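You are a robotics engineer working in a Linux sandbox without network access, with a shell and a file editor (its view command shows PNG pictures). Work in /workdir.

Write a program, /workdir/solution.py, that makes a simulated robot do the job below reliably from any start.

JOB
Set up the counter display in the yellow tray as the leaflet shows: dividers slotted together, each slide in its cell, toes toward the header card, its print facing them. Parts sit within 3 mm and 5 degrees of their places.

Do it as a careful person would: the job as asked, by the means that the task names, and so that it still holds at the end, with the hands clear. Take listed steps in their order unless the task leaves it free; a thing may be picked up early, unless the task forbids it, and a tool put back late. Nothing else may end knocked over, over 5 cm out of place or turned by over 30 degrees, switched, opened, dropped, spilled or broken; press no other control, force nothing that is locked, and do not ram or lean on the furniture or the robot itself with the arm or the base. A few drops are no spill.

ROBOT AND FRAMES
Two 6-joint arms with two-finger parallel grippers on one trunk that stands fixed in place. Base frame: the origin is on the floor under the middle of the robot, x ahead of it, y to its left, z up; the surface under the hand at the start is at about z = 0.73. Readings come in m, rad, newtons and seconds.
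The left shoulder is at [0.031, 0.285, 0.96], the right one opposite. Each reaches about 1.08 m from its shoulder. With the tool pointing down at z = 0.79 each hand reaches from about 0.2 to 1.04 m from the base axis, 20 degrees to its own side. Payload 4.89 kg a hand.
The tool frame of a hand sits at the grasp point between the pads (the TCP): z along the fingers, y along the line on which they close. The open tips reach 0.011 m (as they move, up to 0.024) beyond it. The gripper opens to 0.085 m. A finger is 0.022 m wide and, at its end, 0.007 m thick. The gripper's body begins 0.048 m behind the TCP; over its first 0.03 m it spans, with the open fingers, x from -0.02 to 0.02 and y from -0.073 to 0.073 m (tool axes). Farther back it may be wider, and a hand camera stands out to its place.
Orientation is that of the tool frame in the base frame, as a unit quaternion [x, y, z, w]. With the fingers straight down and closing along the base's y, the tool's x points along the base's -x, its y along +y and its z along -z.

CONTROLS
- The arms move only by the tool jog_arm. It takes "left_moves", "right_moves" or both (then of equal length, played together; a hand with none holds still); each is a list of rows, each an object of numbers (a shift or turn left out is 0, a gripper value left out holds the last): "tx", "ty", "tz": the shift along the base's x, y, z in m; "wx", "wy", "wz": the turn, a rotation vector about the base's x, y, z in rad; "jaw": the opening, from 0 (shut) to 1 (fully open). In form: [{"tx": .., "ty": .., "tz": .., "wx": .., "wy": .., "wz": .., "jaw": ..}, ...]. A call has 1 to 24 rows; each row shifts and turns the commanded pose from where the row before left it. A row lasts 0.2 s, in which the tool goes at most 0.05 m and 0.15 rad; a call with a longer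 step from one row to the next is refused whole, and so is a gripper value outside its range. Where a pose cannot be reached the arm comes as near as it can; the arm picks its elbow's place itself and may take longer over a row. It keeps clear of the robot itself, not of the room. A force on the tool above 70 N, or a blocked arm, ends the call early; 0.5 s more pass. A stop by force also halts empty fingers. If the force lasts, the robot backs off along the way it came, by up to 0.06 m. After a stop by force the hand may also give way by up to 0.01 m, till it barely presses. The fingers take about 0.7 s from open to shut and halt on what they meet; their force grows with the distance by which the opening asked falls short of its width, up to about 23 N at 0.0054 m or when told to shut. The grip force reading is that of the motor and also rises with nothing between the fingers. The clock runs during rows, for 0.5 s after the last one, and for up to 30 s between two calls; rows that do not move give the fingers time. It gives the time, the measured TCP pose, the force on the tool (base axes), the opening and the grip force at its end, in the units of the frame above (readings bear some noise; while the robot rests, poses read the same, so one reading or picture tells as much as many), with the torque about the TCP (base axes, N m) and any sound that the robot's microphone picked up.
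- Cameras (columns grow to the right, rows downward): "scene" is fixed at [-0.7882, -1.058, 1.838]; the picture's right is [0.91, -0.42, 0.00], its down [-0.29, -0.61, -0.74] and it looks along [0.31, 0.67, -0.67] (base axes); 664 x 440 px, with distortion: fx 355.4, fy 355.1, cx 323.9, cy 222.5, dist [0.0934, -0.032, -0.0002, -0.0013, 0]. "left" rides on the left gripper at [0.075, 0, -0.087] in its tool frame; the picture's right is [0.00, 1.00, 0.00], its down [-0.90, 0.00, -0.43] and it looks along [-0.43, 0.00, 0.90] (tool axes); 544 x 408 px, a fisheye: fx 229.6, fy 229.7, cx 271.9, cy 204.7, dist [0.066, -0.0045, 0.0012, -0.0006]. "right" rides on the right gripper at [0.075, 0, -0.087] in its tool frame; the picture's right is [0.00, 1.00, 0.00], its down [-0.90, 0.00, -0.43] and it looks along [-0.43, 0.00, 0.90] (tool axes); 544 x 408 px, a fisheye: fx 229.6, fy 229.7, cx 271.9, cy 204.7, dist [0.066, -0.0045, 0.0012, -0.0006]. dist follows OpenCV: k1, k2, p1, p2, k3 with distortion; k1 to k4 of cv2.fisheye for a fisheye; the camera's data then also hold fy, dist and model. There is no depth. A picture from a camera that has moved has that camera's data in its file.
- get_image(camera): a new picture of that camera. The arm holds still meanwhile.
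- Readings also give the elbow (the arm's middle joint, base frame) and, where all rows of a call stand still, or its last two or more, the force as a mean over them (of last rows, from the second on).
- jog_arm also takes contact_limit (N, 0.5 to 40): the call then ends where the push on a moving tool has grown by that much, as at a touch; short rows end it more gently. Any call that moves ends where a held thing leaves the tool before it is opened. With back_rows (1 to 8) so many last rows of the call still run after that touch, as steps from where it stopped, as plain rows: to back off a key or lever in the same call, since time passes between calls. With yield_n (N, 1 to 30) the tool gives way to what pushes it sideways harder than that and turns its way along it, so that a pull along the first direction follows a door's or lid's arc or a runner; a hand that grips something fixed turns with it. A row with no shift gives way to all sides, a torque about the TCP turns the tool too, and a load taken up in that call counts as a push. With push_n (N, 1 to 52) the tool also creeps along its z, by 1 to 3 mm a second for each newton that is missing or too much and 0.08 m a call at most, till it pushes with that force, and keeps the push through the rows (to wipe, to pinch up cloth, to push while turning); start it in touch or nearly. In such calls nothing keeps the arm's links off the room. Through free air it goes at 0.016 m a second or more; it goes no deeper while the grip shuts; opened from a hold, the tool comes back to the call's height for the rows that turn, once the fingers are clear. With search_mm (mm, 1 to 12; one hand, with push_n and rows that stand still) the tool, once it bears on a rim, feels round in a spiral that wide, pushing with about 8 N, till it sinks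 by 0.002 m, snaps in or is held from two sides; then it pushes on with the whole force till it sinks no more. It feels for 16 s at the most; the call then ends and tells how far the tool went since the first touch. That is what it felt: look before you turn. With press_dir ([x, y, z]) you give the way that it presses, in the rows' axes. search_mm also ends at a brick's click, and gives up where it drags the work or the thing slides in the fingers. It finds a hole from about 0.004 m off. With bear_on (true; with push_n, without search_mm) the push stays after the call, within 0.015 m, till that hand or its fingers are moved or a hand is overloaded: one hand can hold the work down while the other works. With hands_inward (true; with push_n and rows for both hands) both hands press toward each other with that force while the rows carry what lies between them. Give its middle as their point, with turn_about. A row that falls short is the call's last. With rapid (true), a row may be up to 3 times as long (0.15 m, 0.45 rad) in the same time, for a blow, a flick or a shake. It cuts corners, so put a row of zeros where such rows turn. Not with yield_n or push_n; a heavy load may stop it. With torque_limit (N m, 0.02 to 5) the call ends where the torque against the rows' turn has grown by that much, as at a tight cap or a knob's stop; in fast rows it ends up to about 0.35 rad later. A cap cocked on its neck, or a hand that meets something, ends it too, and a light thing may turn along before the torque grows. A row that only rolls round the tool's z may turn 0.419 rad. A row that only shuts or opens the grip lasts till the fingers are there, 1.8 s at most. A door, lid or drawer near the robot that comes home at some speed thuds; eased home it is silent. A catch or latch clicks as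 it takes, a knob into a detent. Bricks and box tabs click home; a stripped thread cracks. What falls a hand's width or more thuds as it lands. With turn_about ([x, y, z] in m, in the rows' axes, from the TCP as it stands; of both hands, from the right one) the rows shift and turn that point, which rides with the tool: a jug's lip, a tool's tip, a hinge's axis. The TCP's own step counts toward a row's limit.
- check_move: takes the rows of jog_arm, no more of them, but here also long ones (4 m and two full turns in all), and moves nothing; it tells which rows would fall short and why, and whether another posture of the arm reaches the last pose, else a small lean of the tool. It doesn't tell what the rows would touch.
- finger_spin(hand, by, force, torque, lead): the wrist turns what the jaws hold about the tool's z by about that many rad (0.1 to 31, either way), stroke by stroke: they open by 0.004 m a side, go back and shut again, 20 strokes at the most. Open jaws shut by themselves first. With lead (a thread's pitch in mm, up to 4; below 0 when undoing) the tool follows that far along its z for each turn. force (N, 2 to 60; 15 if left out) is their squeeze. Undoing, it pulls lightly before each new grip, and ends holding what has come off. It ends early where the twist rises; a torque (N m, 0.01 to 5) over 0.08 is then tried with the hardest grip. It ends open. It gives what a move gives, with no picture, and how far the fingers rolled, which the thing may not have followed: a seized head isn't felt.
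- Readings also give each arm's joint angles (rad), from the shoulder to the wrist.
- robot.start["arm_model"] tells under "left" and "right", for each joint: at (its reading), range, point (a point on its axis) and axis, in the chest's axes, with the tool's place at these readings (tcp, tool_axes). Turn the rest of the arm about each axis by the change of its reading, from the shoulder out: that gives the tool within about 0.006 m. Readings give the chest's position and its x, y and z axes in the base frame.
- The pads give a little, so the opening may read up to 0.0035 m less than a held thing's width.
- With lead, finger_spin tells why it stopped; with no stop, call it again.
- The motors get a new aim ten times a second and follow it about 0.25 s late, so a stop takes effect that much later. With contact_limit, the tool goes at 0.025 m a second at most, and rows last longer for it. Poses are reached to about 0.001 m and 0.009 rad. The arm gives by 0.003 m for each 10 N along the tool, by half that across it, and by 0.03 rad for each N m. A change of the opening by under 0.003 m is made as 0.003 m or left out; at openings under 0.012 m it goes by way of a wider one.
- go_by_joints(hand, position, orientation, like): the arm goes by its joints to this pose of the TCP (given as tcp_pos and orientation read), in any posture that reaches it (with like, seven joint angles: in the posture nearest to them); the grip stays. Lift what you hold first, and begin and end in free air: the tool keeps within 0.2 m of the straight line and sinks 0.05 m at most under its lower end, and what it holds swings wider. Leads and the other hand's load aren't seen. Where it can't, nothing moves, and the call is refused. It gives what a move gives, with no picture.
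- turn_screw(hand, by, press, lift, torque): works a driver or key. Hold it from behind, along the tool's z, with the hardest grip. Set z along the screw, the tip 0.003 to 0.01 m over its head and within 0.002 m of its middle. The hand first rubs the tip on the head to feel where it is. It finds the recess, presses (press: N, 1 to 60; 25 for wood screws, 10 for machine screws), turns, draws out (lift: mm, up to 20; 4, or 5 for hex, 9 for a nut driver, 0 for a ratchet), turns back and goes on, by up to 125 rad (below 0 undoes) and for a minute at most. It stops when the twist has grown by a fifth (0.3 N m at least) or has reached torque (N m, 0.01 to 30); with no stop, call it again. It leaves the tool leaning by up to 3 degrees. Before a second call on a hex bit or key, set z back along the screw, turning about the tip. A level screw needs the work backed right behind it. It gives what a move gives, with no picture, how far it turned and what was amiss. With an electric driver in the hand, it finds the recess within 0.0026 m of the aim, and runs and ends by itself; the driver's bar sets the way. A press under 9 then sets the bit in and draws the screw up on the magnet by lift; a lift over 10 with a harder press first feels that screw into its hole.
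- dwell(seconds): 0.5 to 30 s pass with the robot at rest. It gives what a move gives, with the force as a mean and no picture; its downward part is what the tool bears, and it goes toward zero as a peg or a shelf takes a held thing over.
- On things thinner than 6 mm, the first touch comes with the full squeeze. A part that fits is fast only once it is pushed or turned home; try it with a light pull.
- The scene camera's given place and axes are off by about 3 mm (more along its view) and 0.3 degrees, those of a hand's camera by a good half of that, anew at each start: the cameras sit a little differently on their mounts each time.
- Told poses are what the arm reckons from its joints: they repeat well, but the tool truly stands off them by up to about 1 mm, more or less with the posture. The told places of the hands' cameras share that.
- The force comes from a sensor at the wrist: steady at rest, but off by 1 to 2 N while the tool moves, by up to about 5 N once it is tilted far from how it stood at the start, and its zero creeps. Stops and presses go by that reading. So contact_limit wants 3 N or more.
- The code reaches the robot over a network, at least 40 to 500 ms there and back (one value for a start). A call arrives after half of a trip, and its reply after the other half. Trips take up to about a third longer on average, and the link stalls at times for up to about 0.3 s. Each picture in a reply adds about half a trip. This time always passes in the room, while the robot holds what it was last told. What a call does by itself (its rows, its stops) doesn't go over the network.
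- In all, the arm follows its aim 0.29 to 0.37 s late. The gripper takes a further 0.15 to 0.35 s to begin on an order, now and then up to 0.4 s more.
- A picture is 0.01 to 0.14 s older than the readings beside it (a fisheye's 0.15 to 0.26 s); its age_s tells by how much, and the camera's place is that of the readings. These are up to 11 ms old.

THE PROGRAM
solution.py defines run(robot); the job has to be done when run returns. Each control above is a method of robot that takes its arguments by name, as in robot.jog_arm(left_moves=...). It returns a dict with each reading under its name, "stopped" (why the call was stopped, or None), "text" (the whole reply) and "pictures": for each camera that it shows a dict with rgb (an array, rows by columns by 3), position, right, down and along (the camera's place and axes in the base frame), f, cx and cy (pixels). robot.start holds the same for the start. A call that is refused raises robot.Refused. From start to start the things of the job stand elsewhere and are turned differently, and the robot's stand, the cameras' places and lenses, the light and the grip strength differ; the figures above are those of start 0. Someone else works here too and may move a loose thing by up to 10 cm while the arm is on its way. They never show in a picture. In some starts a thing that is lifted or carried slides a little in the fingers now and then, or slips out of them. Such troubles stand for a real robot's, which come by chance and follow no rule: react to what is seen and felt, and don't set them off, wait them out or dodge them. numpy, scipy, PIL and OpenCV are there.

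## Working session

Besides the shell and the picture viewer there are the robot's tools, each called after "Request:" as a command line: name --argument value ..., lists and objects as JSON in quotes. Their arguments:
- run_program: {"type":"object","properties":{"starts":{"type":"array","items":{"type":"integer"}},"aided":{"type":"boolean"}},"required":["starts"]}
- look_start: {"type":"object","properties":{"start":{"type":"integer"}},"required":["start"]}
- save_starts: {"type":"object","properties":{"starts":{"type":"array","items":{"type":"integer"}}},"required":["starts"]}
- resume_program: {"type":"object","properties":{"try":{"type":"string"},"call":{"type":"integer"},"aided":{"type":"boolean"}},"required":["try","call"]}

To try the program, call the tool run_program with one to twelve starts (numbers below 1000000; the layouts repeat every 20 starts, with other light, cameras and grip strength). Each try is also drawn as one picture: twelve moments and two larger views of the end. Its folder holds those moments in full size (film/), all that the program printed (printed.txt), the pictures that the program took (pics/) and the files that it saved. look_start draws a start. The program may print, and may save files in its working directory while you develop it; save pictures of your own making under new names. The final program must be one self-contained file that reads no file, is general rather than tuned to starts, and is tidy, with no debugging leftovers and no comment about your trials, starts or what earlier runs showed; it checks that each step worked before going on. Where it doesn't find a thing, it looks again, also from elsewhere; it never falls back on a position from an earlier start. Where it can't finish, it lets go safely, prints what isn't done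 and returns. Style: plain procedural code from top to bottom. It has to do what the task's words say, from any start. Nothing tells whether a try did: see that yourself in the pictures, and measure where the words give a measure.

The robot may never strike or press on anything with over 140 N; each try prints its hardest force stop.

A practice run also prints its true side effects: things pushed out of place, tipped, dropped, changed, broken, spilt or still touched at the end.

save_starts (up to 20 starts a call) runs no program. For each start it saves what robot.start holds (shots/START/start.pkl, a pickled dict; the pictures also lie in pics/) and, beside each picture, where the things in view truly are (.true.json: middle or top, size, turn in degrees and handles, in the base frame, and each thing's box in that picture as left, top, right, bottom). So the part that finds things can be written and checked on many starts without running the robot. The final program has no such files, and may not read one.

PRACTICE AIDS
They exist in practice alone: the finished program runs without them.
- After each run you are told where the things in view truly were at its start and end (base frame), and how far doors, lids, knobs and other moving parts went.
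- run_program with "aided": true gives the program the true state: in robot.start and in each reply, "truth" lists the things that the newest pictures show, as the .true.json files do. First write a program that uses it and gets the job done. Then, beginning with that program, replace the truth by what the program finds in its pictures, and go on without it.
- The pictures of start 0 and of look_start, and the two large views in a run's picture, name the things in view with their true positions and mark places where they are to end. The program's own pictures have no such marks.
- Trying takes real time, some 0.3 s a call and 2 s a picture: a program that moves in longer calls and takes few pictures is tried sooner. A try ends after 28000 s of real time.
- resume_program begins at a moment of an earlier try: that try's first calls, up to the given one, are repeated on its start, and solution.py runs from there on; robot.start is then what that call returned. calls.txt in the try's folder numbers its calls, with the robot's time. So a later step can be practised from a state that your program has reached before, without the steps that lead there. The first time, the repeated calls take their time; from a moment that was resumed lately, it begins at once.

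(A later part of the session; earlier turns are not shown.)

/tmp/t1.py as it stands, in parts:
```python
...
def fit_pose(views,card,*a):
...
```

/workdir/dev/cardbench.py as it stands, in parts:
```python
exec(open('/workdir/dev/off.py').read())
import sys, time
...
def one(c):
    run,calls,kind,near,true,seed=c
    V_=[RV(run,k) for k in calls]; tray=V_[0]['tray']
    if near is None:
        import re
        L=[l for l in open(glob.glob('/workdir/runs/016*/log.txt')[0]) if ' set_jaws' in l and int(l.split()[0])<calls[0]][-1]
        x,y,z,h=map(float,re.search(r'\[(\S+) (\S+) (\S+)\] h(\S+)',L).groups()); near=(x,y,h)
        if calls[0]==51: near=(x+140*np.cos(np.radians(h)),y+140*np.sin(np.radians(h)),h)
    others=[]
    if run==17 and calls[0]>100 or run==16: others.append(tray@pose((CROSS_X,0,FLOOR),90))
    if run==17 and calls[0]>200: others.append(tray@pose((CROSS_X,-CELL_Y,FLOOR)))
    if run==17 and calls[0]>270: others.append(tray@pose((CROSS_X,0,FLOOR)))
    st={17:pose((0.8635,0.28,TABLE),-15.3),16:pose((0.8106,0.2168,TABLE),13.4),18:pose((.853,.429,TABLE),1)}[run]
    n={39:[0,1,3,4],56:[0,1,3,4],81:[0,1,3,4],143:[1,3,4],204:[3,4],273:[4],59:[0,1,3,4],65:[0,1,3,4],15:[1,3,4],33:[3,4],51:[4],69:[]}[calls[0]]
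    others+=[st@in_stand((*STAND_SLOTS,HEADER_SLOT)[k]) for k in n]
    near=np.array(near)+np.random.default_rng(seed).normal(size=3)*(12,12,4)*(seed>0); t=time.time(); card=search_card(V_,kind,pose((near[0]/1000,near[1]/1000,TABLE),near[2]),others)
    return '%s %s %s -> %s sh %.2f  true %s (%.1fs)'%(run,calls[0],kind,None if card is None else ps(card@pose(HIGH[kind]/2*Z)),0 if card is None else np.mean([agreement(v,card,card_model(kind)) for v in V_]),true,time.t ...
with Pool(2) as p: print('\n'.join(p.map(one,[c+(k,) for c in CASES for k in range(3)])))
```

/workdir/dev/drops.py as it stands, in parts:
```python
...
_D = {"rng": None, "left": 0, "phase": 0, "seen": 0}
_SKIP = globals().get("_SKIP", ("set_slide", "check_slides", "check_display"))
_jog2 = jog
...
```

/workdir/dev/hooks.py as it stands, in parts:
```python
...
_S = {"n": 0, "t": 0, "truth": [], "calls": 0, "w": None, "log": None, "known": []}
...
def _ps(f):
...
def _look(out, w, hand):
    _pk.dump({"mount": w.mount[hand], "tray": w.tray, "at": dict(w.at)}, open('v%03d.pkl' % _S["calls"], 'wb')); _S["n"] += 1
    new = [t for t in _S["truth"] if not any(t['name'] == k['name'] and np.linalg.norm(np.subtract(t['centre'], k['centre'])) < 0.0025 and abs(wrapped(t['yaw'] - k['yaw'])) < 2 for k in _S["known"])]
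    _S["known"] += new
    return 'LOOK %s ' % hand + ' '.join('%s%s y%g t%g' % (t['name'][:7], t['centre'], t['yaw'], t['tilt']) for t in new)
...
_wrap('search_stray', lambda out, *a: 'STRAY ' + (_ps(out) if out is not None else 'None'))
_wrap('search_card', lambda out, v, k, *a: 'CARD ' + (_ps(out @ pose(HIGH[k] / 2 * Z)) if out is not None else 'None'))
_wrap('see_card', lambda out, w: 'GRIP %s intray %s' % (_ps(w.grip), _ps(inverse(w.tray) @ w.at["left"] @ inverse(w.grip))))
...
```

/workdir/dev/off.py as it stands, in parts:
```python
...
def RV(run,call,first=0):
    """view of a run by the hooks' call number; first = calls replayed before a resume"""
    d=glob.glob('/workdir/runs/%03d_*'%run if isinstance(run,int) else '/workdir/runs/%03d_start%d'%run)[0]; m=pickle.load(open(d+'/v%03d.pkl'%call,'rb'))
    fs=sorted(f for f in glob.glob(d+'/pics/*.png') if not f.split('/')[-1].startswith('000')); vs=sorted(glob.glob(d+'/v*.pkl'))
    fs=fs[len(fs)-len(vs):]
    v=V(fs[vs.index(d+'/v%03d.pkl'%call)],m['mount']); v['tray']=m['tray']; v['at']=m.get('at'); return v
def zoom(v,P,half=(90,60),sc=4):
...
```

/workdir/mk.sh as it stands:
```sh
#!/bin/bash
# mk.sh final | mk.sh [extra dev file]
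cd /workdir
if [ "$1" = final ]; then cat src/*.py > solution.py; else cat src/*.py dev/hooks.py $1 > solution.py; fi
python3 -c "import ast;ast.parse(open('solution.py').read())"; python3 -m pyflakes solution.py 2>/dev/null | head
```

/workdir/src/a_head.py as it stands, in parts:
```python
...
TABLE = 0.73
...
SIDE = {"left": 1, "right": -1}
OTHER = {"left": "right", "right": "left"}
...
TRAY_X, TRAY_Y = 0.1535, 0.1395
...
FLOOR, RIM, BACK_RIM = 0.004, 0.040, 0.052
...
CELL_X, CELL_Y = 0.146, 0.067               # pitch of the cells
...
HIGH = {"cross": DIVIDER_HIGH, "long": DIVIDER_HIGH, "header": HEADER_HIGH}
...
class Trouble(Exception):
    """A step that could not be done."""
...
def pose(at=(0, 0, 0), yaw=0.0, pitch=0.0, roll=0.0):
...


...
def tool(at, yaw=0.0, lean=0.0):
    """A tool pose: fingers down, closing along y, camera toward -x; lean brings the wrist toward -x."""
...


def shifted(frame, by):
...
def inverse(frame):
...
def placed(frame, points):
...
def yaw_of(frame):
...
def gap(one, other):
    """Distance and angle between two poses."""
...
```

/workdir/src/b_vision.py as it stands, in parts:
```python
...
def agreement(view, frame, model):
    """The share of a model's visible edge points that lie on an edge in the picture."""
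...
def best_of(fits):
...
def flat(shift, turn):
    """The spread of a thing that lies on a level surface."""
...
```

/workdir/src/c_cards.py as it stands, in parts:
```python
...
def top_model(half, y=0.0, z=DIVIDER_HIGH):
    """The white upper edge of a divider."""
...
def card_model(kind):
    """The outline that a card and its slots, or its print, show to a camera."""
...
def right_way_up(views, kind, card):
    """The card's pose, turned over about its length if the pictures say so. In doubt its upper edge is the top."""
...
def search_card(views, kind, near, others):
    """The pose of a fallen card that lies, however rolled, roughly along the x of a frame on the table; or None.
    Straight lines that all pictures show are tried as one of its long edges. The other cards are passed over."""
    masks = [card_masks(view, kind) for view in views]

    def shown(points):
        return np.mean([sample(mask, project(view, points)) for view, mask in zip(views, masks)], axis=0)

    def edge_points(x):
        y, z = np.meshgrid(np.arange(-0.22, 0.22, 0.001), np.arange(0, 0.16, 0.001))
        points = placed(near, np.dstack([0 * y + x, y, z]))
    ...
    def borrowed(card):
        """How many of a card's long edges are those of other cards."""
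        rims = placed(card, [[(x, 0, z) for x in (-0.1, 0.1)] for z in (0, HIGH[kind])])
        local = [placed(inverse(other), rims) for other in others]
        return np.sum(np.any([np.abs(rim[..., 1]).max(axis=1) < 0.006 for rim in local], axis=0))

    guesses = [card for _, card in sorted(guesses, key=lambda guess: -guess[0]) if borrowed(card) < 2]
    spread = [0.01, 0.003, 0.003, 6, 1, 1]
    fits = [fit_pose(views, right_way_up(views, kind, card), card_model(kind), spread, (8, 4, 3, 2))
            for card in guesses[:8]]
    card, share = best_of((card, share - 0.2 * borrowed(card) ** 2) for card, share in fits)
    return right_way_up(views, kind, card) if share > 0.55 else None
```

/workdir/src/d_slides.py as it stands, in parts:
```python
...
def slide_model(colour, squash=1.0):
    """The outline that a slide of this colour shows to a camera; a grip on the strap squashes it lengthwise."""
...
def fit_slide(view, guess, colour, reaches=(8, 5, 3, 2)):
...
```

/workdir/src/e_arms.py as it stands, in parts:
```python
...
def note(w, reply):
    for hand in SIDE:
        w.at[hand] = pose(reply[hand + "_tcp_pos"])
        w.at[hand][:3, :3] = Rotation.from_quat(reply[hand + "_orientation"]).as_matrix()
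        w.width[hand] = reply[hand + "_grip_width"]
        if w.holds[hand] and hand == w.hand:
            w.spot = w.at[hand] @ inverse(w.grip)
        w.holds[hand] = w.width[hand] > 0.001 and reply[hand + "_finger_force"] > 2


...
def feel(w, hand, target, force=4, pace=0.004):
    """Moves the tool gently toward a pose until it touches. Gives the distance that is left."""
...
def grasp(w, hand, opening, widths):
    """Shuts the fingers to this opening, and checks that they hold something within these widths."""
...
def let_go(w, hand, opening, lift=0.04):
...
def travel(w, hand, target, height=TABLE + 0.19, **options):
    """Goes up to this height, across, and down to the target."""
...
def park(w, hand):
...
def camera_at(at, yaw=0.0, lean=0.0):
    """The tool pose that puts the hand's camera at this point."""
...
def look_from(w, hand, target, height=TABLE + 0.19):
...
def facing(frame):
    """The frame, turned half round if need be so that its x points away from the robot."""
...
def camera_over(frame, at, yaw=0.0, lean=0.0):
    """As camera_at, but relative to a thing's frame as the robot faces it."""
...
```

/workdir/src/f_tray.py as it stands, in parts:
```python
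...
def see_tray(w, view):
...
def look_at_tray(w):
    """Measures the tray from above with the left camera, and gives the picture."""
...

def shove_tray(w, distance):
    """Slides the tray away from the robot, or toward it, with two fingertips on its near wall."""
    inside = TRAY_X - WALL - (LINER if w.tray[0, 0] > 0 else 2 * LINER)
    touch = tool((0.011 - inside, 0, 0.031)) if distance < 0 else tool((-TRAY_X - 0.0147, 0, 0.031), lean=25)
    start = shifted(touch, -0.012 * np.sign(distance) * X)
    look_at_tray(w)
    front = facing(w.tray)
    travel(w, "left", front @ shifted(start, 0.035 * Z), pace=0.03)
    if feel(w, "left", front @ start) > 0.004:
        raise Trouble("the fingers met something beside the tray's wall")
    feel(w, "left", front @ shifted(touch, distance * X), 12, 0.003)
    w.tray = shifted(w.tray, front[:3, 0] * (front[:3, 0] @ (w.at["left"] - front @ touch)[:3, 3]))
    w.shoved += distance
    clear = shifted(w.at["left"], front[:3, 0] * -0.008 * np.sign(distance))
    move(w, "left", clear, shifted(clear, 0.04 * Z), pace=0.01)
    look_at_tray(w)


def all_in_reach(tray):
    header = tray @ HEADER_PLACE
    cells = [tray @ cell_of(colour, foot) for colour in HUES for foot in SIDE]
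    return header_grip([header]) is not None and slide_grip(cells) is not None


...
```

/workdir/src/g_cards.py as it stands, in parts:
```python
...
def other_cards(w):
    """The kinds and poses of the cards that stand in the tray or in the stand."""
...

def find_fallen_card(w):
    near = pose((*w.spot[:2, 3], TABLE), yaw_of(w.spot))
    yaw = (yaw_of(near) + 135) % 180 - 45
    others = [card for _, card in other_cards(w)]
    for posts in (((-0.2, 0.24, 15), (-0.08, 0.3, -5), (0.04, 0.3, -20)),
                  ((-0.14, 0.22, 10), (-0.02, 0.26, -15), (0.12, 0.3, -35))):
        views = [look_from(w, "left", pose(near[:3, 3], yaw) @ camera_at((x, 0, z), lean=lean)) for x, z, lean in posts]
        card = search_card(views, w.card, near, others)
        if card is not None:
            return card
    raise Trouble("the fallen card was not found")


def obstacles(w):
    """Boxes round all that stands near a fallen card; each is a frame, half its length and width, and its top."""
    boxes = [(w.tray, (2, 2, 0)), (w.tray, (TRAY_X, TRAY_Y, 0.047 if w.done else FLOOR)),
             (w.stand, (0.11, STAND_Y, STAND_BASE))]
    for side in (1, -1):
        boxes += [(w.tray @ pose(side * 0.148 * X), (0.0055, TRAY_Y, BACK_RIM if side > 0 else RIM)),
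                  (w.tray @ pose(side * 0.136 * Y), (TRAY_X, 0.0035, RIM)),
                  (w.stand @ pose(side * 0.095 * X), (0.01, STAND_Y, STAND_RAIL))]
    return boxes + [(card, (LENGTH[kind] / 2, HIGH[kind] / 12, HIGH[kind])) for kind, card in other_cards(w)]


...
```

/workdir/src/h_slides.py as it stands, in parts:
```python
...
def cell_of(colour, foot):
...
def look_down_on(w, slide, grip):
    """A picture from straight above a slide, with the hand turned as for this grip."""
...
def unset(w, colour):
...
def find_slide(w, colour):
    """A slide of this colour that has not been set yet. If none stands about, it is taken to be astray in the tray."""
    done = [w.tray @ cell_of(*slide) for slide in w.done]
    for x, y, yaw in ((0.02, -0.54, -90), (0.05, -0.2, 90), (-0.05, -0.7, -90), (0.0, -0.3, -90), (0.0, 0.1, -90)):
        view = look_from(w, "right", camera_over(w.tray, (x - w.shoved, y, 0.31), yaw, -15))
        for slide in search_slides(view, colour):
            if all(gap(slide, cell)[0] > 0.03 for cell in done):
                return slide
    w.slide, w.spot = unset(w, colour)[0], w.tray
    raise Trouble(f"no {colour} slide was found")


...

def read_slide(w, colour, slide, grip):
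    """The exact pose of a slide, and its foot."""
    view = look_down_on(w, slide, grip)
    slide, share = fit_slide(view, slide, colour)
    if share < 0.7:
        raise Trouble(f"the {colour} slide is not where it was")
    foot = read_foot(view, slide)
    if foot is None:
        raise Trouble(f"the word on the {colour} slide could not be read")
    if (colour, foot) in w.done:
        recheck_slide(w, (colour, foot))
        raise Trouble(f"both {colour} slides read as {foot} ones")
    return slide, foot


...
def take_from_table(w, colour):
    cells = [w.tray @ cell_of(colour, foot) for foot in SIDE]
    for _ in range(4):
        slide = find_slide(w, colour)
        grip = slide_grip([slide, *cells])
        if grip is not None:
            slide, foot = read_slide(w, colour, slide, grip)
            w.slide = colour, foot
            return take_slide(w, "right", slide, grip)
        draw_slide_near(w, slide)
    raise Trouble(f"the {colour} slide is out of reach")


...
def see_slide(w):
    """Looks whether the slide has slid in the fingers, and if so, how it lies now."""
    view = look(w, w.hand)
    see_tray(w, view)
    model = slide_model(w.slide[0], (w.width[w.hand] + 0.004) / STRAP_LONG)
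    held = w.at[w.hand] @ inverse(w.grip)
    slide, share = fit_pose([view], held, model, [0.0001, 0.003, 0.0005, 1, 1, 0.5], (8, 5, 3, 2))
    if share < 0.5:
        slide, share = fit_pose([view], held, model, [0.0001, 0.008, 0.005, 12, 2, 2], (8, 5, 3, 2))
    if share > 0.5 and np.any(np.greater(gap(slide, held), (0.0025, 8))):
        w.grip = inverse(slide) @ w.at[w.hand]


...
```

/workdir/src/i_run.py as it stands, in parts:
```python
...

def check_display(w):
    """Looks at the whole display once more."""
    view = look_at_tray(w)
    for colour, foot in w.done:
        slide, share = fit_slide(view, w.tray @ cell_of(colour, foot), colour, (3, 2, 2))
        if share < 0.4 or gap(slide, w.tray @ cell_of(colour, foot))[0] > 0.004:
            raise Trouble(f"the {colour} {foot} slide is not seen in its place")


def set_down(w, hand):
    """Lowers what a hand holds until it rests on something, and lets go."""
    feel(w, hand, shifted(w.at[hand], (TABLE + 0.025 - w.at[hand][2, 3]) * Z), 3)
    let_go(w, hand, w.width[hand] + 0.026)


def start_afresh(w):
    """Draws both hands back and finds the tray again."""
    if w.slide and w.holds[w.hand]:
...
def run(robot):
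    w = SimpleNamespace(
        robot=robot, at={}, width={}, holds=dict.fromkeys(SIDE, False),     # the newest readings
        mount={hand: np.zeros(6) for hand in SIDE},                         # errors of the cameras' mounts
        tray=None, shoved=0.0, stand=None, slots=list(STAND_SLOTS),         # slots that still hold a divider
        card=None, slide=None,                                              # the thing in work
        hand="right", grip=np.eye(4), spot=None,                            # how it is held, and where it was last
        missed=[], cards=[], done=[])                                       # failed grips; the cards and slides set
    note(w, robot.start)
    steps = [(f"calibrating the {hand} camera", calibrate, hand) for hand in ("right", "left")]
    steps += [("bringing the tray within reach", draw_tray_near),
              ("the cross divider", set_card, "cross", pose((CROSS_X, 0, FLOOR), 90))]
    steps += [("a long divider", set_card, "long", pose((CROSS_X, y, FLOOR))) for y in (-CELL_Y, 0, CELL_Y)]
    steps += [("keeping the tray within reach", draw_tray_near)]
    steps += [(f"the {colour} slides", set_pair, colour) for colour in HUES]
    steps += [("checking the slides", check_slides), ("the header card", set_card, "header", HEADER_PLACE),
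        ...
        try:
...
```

```bash
cd /workdir && python3 - <<'E'
import re
def sub(f,a,b):
    s=open(f).read(); assert s.count(a)==1,(f,a,s.count(a)); open(f,'w').write(s.replace(a,b))
# lag of a reported slip
sub('src/e_arms.py','''    for hand in SIDE:
        w.at[hand] = pose(reply[hand + "_tcp_pos"])
        w.at[hand][:3, :3] = Rotation.from_quat(reply[hand + "_orientation"]).as_matrix()
        w.width[hand] = reply[hand + "_grip_width"]
        if w.holds[hand] and hand == w.hand:
            w.spot = w.at[hand] @ inverse(w.grip)
        w.holds[hand] = w.width[hand] > 0.001 and reply[hand + "_finger_force"] > 2
''','''    """Takes in the readings. A thing that has left the fingers lies a little way back along their path."""
    for hand in SIDE:
        before, held_before = w.at.get(hand), w.holds[hand]
        w.at[hand] = pose(reply[hand + "_tcp_pos"])
        w.at[hand][:3, :3] = Rotation.from_quat(reply[hand + "_orientation"]).as_matrix()
        w.width[hand] = reply[hand + "_grip_width"]
        w.holds[hand] = w.width[hand] > 0.001 and reply[hand + "_finger_force"] > 2
        if held_before and hand == w.hand:
            back = (before - w.at[hand])[:3, 3] * (not w.holds[hand])
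            w.spot = shifted(w.at[hand], back * 0.05 / max(np.linalg.norm(back), 0.05)) @ inverse(w.grip)
''')
# tray
s=open('src/f_tray.py').read()
a=s.index('def shove_tray'); b=s.index('def all_in_reach')
s=s[:a]+'''def shift_tray(w, distance):
    """Slides the tray toward the robot by its near wall, or away by its left one. Held so, it does not judder."""
    hold = tool((-0.03, TRAY_Y - 0.0035, RIM + 0.008))
    if distance < 0:
        hold = tool((0.0045 - TRAY_X, -CELL_Y / 2, RIM + 0.008), 90)
    look_at_tray(w)
    front = facing(w.tray)
    travel(w, "left", front @ shifted(hold, 0.04 * Z), pace=0.03, opening=0.024)
    if feel(w, "left", front @ hold) > 0.004:
        raise Trouble("the fingers met something beside the tray's wall")
    grasp(w, "left", 0, (0.002, 0.015))
    short = feel(w, "left", shifted(w.at["left"], distance * front[:3, 0]), 12)
    moved = distance - np.sign(distance) * short
    w.tray, w.shifted = shifted(w.tray, moved * front[:3, 0]), w.shifted + moved
    let_go(w, "left", 0.022)
    look_at_tray(w)
    if short > 0.01:
        raise Trouble("the tray did not slide all the way")


'''+s[b:]
s=s.replace('shove_tray','shift_tray').replace('w.shoved','w.shifted')
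open('src/f_tray.py','w').write(s)
for f in ('src/h_slides.py','src/i_run.py'):
    s=open(f).read(); open(f,'w').write(s.replace('w.shoved','w.shifted').replace('shoved=0.0','shifted=0.0'))
# slides: remember places where a closer look showed none
sub('src/h_slides.py','''            if all(gap(slide, cell)[0] > 0.03 for cell in done):
                return slide
    w.slide, w.spot = unset(w, colour)[0], w.tray
''','''            if all(gap(slide, other)[0] > 0.02 for other in done + w.missed):
                return slide
    w.slide, w.spot, w.missed = unset(w, colour)[0], w.tray, []
''')
sub('src/h_slides.py','''def read_slide(w, colour, slide, grip):
    """The exact pose of a slide, and its foot."""
    view = look_down_on(w, slide, grip)
    slide, share = fit_slide(view, slide, colour)
    if share < 0.7:
''','''def read_slide(w, colour, guess, grip):
    """The exact pose of a slide, and its foot."""
    view = look_down_on(w, guess, grip)
    slide, share = fit_slide(view, guess, colour)
    if share < 0.7:
        w.missed.append(guess)
''')
sub('src/h_slides.py','''            w.slide = colour, foot
            return take_slide''','''            w.slide, w.missed = (colour, foot), []
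            return take_slide''')
sub('src/h_slides.py','''    if share < 0.5:
        slide, share = fit_pose([view], held, model, [0.0001, 0.008, 0.005, 12, 2, 2], (8, 5, 3, 2))
    if share > 0.5 and''','''    if share < 0.4:
        slide, share = fit_pose([view], held, model, [0.0001, 0.008, 0.005, 12, 2, 2], (8, 5, 3, 2))
    if share > 0.55 and''')
# last check
s=open('src/i_run.py').read()
a=s.index('def check_display'); b=s.index('def set_down')
s=s[:a]+'''def check_display(w):
    """Looks at the whole display once more, with both cameras, since the fingers may hide a part from one."""
    parts = [(f"the {colour} {foot} slide", cell_of(colour, foot), slide_model(colour)) for colour, foot in w.done]
    parts += [(f"a {kind} divider", place, top_model(0.12)) for kind, place in w.cards if kind != "header"]
    for hand, y, yaw in (("left", 0, 0), ("right", -0.1, -90)):
        park(w, OTHER[hand])
        view = look_from(w, hand, camera_over(w.tray, (0, y, 0.33), yaw, -20))
        see_tray(w, view)
        fits = [fit_pose([view], w.tray @ place, model, flat(0.002, 2), (3, 2, 2)) for _, place, model in parts]
        parts = [part for part, (seen, share) in zip(parts, fits)
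                 if share < 0.5 or gap(seen, w.tray @ part[1])[0] > 0.003]
        if not parts:
            return
    raise Trouble(f"{parts[0][0]} is not seen in its place")


'''+s[b:]
open('src/i_run.py','w').write(s)
E
grep -n "shifted\b" src/i_run.py src/f_tray.py | head -20; grep -h "see_slide: fit\|see_slide<.*fit" runs/023*/log.txt | sed 's/.*sh\(0\.[0-9]*\|1.00\).*/\1/' | sort | uniq -c | head -50 | tr '\n' ' '
```

```text
src/i_run.py:23:    feel(w, hand, shifted(w.at[hand], (TABLE + 0.025 - w.at[hand][2, 3]) * Z), 3)
src/i_run.py:58:                travel(w, hand, shifted(w.at[hand], w.tray[:3, 3] + 0.22 * Z - w.at[hand][:3, 3]))
src/i_run.py:69:        tray=None, shifted=0.0, stand=None, slots=list(STAND_SLOTS),         # slots that still hold a divider
src/f_tray.py:50:    travel(w, "left", front @ shifted(hold, 0.04 * Z), pace=0.03, opening=0.024)
src/f_tray.py:54:    short = feel(w, "left", shifted(w.at["left"], distance * front[:3, 0]), 12)
src/f_tray.py:56:    w.tray, w.shifted = shifted(w.tray, moved * front[:3, 0]), w.shifted + moved
src/f_tray.py:74:                 if all_in_reach(shifted(w.tray, (pull - 0.006) * toward))]
src/f_tray.py:84:    if w.shifted < -0.02:
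src/f_tray.py:85:        shift_tray(w, -w.shifted)
      1 0.42       2 0.46       1 0.47       3 0.50       2 0.53       1 0.54       1 0.55       1 0.56       1 0.57       1 0.58       2 0.59       2 0.60       5 0.61       1 0.62       2 0.63       3 0.64       1 0.65       2 0.66       3 0.67       2 0.68       6 0.70       5 0.71       2 0.72       4 0.73       4 0.74       2 0.76       5 0.77       4 0.78       3 0.79       6 0.80       4 0.81       4 0.82       1 0.83       4 0.84       1 0.85       2 0.86       2 0.87       1 0.88 
```

```bash
cd /workdir && sed -i 's/w\.shifted/w.offset/g; s/shifted=0.0, /offset=0.0, /' src/*.py && for d in runs/023*; do grep -A7 "see_slide.*LOOK" $d/log.txt | awk -v d=$d '/LOOK/{l=$0} /see_slide: fit|see_slide<.*fit/{match($0,/sh[0-9.]+/); s=substr($0,RSTART+2,4); if(s<0.58){print d, substr(l,1,110); print "    " substr($0,1,170)}}'; done
```

```text
runs/023_start301 266  645 see_slide<carry_slide: LOOK right orange [0.595, 0.156, 0.817] y-90 t4
    266  645 see_slide<carry_slide: fit [595.6 157.3 794.5] y0.1 p-0.5 r-0.7 sh0.46 intray [-76.0 102.6 64.5] y1.0 p-0.5 r-0.7
runs/023_start301 266  645 see_slide<carry_slide: LOOK right orange [0.595, 0.156, 0.817] y-90 t4
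    266  645 see_slide<carry_slide: fit [595.7 156.5 801.2] y0.9 p0.6 r-5.2 sh0.50 intray [-75.9 101.8 71.2] y1.9 p0.6 r-5.2
runs/023_start301 345  853 see_slide<carry_slide: LOOK right green s[0.593, 0.022, 0.816] y-90 t4
    345  853 see_slide<carry_slide: fit [593.1 23.2 794.3] y-0.0 p0.6 r-0.6 sh0.47 intray [-75.9 -31.2 64.3] y0.9 p0.6 r-0.6
runs/023_start302 157  376 see_slide<carry_slide: LOOK right blue sl[0.819, 0.089, 0.818] y-89 t5
    157  376 see_slide<carry_slide: fit [819.6 89.4 794.9] y0.7 p-0.7 r-0.5 sh0.50 intray [71.0 102.0 64.9] y1.4 p-0.7 r-0.5
runs/023_start302 230  546 see_slide<carry_slide: LOOK right orange [0.673, 0.09, 0.816] y-89 t4
    230  546 see_slide<carry_slide: fit [673.8 90.7 793.7] y0.7 p0.1 r-0.4 sh0.55 intray [-75.5 102.0 63.7] y1.5 p0.1 r-0.4
runs/023_start302 286  675 see_slide<carry_slide: LOOK right green s[0.67, -0.044, 0.816] y-89 t6
    286  675 see_slide<carry_slide: fit [671.5 -44.2 794.3] y1.1 p-0.6 r-1.2 sh0.46 intray [-76.0 -32.6 64.3] y1.7 p-0.6 r-1.2
runs/023_start302 286  675 see_slide<carry_slide: LOOK right green s[0.67, -0.044, 0.816] y-89 t6
    286  675 see_slide<carry_slide: fit [671.5 -45.3 802.1] y1.8 p-1.3 r-5.9 sh0.53 intray [-75.9 -33.7 72.1] y2.4 p-1.3 r-5.9
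runs/023_start303 166  372 see_slide<carry_slide: LOOK right blue sl[0.739, 0.034, 0.816] y-89 t1
    166  372 see_slide<carry_slide: fit [739.5 34.8 794.1] y0.7 p-0.8 r-0.4 sh0.56 intray [71.8 101.3 64.1] y0.9 p-0.8 r-0.4
runs/023_start306 258  635 see_slide<carry_slide: LOOK right orange [0.608, 0.011, 0.817] y-109 t1
    258  635 see_slide<carry_slide: fit [607.3 11.5 794.7] y-19.2 p0.3 r-0.1 sh0.42 intray [-75.6 33.1 64.7] y1.3 p0.3 r-0.1
runs/023_start307 155  395 see_slide<carry_slide: LOOK right blue sl[0.76, 0.11, 0.819] y-82 t3
    155  395 see_slide<carry_slide: fit [760.6 110.6 795.3] y8.6 p-0.9 r-0.6 sh0.50 intray [71.3 102.1 65.3] y1.6 p-0.9 r-0.6
runs/023_start312 178  437 see_slide<carry_slide: LOOK right blue sl[0.794, 0.188, 0.815] y-91 t6
    178  437 see_slide<carry_slide: fit [794.4 189.7 794.6] y-0.5 p-0.6 r-1.2 sh0.53 intray [70.8 102.6 64.6] y1.0 p-0.6 r-1.2
runs/023_start314 156  395 see_slide<carry_slide: LOOK right blue sl[0.753, 0.232, 0.817] y-87 t1
    156  395 see_slide<carry_slide: fit [753.4 233.1 794.2] y2.6 p-1.2 r-0.6 sh0.54 intray [70.9 100.6 64.2] y0.9 p-1.2 r-0.6
runs/023_start315 236  549 see_slide<carry_slide: LOOK right orange [0.587, -0.026, 0.815] y-86 t1
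    236  549 see_slide<carry_slide: fit [587.3 -24.5 794.3] y3.7 p1.4 r-0.1 sh0.57 intray [-75.3 34.8 64.3] y0.9 p1.4 r-0.1
```

```bash
cd /workdir && python3 - <<'E'
def sub(f,a,b):
    s=open(f).read(); assert s.count(a)==1,(f,a,s.count(a)); open(f,'w').write(s.replace(a,b))
sub('src/c_cards.py','''    """The pose of a fallen card that lies, however rolled, roughly along the x of a frame on the table; or None.
''','''    """The pose and agreement of a fallen card that lies, however rolled, roughly along the x of a frame on the table.
''')
sub('src/c_cards.py','''        """How many of a card's long edges are those of other cards."""
        rims = placed(card, [[(x, 0, z) for x in (-0.1, 0.1)] for z in (0, HIGH[kind])])
        local = [placed(inverse(other), rims) for other in others]
        return np.sum(np.any([np.abs(rim[..., 1]).max(axis=1) < 0.006 for rim in local], axis=0))
''','''        """How many of a card's long edges are those of other cards, or the shadows at their feet."""
        rims = placed(card, [[(x, 0, z) for x in (-0.1, 0.1)] for z in (0, HIGH[kind])])
        _, y, z = np.moveaxis([placed(inverse(other), rims) for other in others], -1, 0)
        return np.sum(np.any(np.all(np.abs(y) < np.where(z < 0.01, 0.016, 0.006), axis=2), axis=0))
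''')
sub('src/c_cards.py','''    card, share = best_of((card, share - 0.2 * borrowed(card) ** 2) for card, share in fits)
    return right_way_up(views, kind, card) if share > 0.55 else None
''','''    return best_of((card, share - 0.2 * borrowed(card) ** 2) for card, share in fits)
''')
s=open('src/g_cards.py').read()
a=s.index('def find_fallen_card'); b=s.index('def obstacles')
s=s[:a]+'''def find_fallen_card(w):
    """Looks for the card from a row of places across it, since a wall may hide it from one side."""
    others = [card for _, card in other_cards(w)]
    posts = ((-0.2, 0.24, 15), (-0.1, 0.28, 0), (0, 0.3, -15), (0.1, 0.3, -30), (0.2, 0.3, -40))
    for turn in (0, 50, -50):
        near = pose((*w.spot[:2, 3], TABLE), yaw_of(w.spot) + turn)
        across = pose(near[:3, 3], (yaw_of(near) + 135) % 180 - 45)
        views = [look_from(w, "left", across @ camera_at((x, 0, z), lean=lean)) for x, z, lean in posts]
        card, share = best_of(search_card(views[first:first + 3], w.card, near, others) for first in range(3))
        if share > 0.6:
            return right_way_up(views, w.card, card)
    raise Trouble("the fallen card was not found")


'''+s[b:]
open('src/g_cards.py','w').write(s)
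sub('dev/hooks.py',"""lambda out, v, k, *a: 'CARD ' + (_ps(out @ pose(HIGH[k] / 2 * Z)) if out is not None else 'None'))""","""lambda out, v, k, *a: 'CARD ' + (_ps(out[0] @ pose(HIGH[k] / 2 * Z)) + ' sh%.2f' % out[1] if out[0] is not None else 'None'))""")
sub('dev/hooks.py',"""{"mount": w.mount[hand], "tray": w.tray, "at": dict(w.at)}""","""{"mount": w.mount[hand], "tray": w.tray, "at": dict(w.at), "w": {k: v for k, v in vars(w).items() if k != 'robot'}, "truth": _S["truth"]}""")
sub('dev/off.py',"v['at']=m.get('at');","v['at']=m.get('at'); v['w']=m.get('w'); v['truth']=m.get('truth');")
sub('dev/cardbench.py',"card=search_card(","card,sh=search_card(")
sub('dev/cardbench.py',"0 if card is None else np.mean([agreement(v,card,card_model(kind)) for v in V_])","sh")
E
grep -n "others = \[\]\|others=\[\]" dev/cardbench.py; python3 dev/cardbench.py 2>&1 | cut -c1-140
```

```text
18:    others=[]
17 39 cross -> [818.4 167.4 733.7] y-13.85 p-0.35 r85.20 sh 0.65  true (818.4, 167.4, 733.6) (1.8s)
17 39 cross -> [818.4 167.4 733.6] y-13.85 p-0.33 r85.19 sh 0.65  true (818.4, 167.4, 733.6) (1.8s)
17 39 cross -> [818.4 167.3 734.1] y-13.90 p-0.59 r85.14 sh 0.64  true (818.4, 167.4, 733.6) (1.8s)
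17 56 cross -> [815.7 153.1 732.2] y-10.89 p-0.13 r87.37 sh 0.71  true (815.8, 153, 732.1) (1.9s)
17 56 cross -> [815.8 153.0 732.1] y-10.88 p-0.03 r88.60 sh 0.70  true (815.8, 153, 732.1) (1.8s)
17 56 cross -> [815.8 153.0 732.0] y-10.89 p-0.04 r88.67 sh 0.70  true (815.8, 153, 732.1) (1.8s)
17 81 cross -> [634.4 153.2 773.2] y-125.46 p0.50 r-85.58 sh 0.88  true (634.4, 153.2, 773.2) (1.6s)
17 81 cross -> [634.4 153.2 773.2] y-125.45 p0.48 r-85.58 sh 0.88  true (634.4, 153.2, 773.2) (1.7s)
17 81 cross -> [634.4 153.2 773.2] y-125.45 p0.47 r-85.59 sh 0.88  true (634.4, 153.2, 773.2) (1.7s)
17 143 long -> [748.5 8.2 771.1] y-15.57 p-5.09 r89.62 sh 0.99  true (748.5, 8.2, 771.1) (1.7s)
17 143 long -> [748.5 8.2 771.1] y-15.57 p-5.09 r89.59 sh 0.99  true (748.5, 8.2, 771.1) (1.8s)
17 143 long -> [748.5 8.2 771.1] y-15.57 p-5.08 r89.62 sh 0.99  true (748.5, 8.2, 771.1) (1.8s)
17 204 long -> [740.5 -10.4 770.6] y-16.09 p-0.80 r87.96 sh 0.99  true (740.5, -10.4, 770.6) (1.8s)
17 204 long -> [740.5 -10.4 770.6] y-16.09 p-0.80 r87.96 sh 0.99  true (740.5, -10.4, 770.6) (1.7s)
17 204 long -> [740.5 -10.4 770.6] y-16.09 p-0.80 r87.96 sh 0.99  true (740.5, -10.4, 770.6) (1.8s)
17 273 long -> [733.6 52.1 751.7] y-2.58 p-0.01 r-0.02 sh 0.89  true (738, 52, 751) (1.9s)
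17 273 long -> [733.6 52.1 751.7] y-2.57 p0.01 r-0.02 sh 0.89  true (738, 52, 751) (2.0s)
17 273 long -> [742.1 52.0 751.0] y-2.43 p0.20 r-1.01 sh 0.89  true (738, 52, 751) (1.9s)
18 59 cross -> [695.1 151.2 752.9] y-87.87 p-0.12 r-6.65 sh 0.77  true (696, 152, 751) (1.9s)
18 59 cross -> [695.1 151.3 752.9] y-87.87 p-0.14 r-6.63 sh 0.77  true (696, 152, 751) (1.9s)
18 59 cross -> [695.1 151.2 752.8] y-87.87 p-0.08 r-6.64 sh 0.76  true (696, 152, 751) (1.8s)
18 65 cross -> [698.9 151.2 744.6] y-87.86 p0.14 r1.93 sh 0.77  true (696, 152, 751) (1.9s)
18 65 cross -> [698.9 151.2 744.7] y-87.85 p0.17 r1.94 sh 0.77  true (696, 152, 751) (1.9s)
18 65 cross -> [698.9 151.2 744.7] y-87.85 p0.17 r1.94 sh 0.77  true (696, 152, 751) (1.8s)
16 15 long -> [670.8 -68.4 762.5] y12.75 p-5.15 r36.92 sh 0.90  true (671, -68, 763) (1.9s)
16 15 long -> [670.8 -68.4 762.5] y12.75 p-5.15 r36.92 sh 0.90  true (671, -68, 763) (1.9s)
16 15 long -> [670.8 -68.4 762.5] y12.75 p-5.13 r36.92 sh 0.90  true (671, -68, 763) (2.0s)
16 33 long -> [849.8 50.3 776.9] y11.47 p17.31 r96.93 sh 0.89  true None (2.0s)
16 33 long -> [849.8 50.3 777.0] y11.47 p17.30 r96.94 sh 0.89  true None (1.9s)
16 33 long -> [849.8 50.3 776.9] y11.47 p17.30 r96.93 sh 0.89  true None (1.9s)
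16 51 long -> [714.2 211.2 767.4] y13.22 p1.04 r-1.36 sh 0.51  true None (2.1s)
16 51 long -> [723.5 99.6 732.3] y0.64 p-0.14 r96.97 sh 0.44  true None (2.2s)
16 51 long -> [817.9 43.9 787.3] y11.70 p16.89 r97.64 sh 0.75  true None (2.1s)
16 69 header -> [825.1 149.8 763.5] y8.55 p1.22 r83.60 sh 0.97  true None (5.9s)
16 69 header -> [825.1 149.8 763.5] y8.55 p1.22 r83.60 sh 0.97  true None (5.7s)
16 69 header -> [825.1 149.8 763.5] y8.55 p1.22 r83.60 sh 0.97  true None (5.6s)
```

```bash
cd /workdir && sed -i 's/("set_slide", "check_slides", "check_display")/("set_pair", "check_slides")/' dev/drops.py && ./mk.sh dev/drops.py
```

```text
(no output)
```

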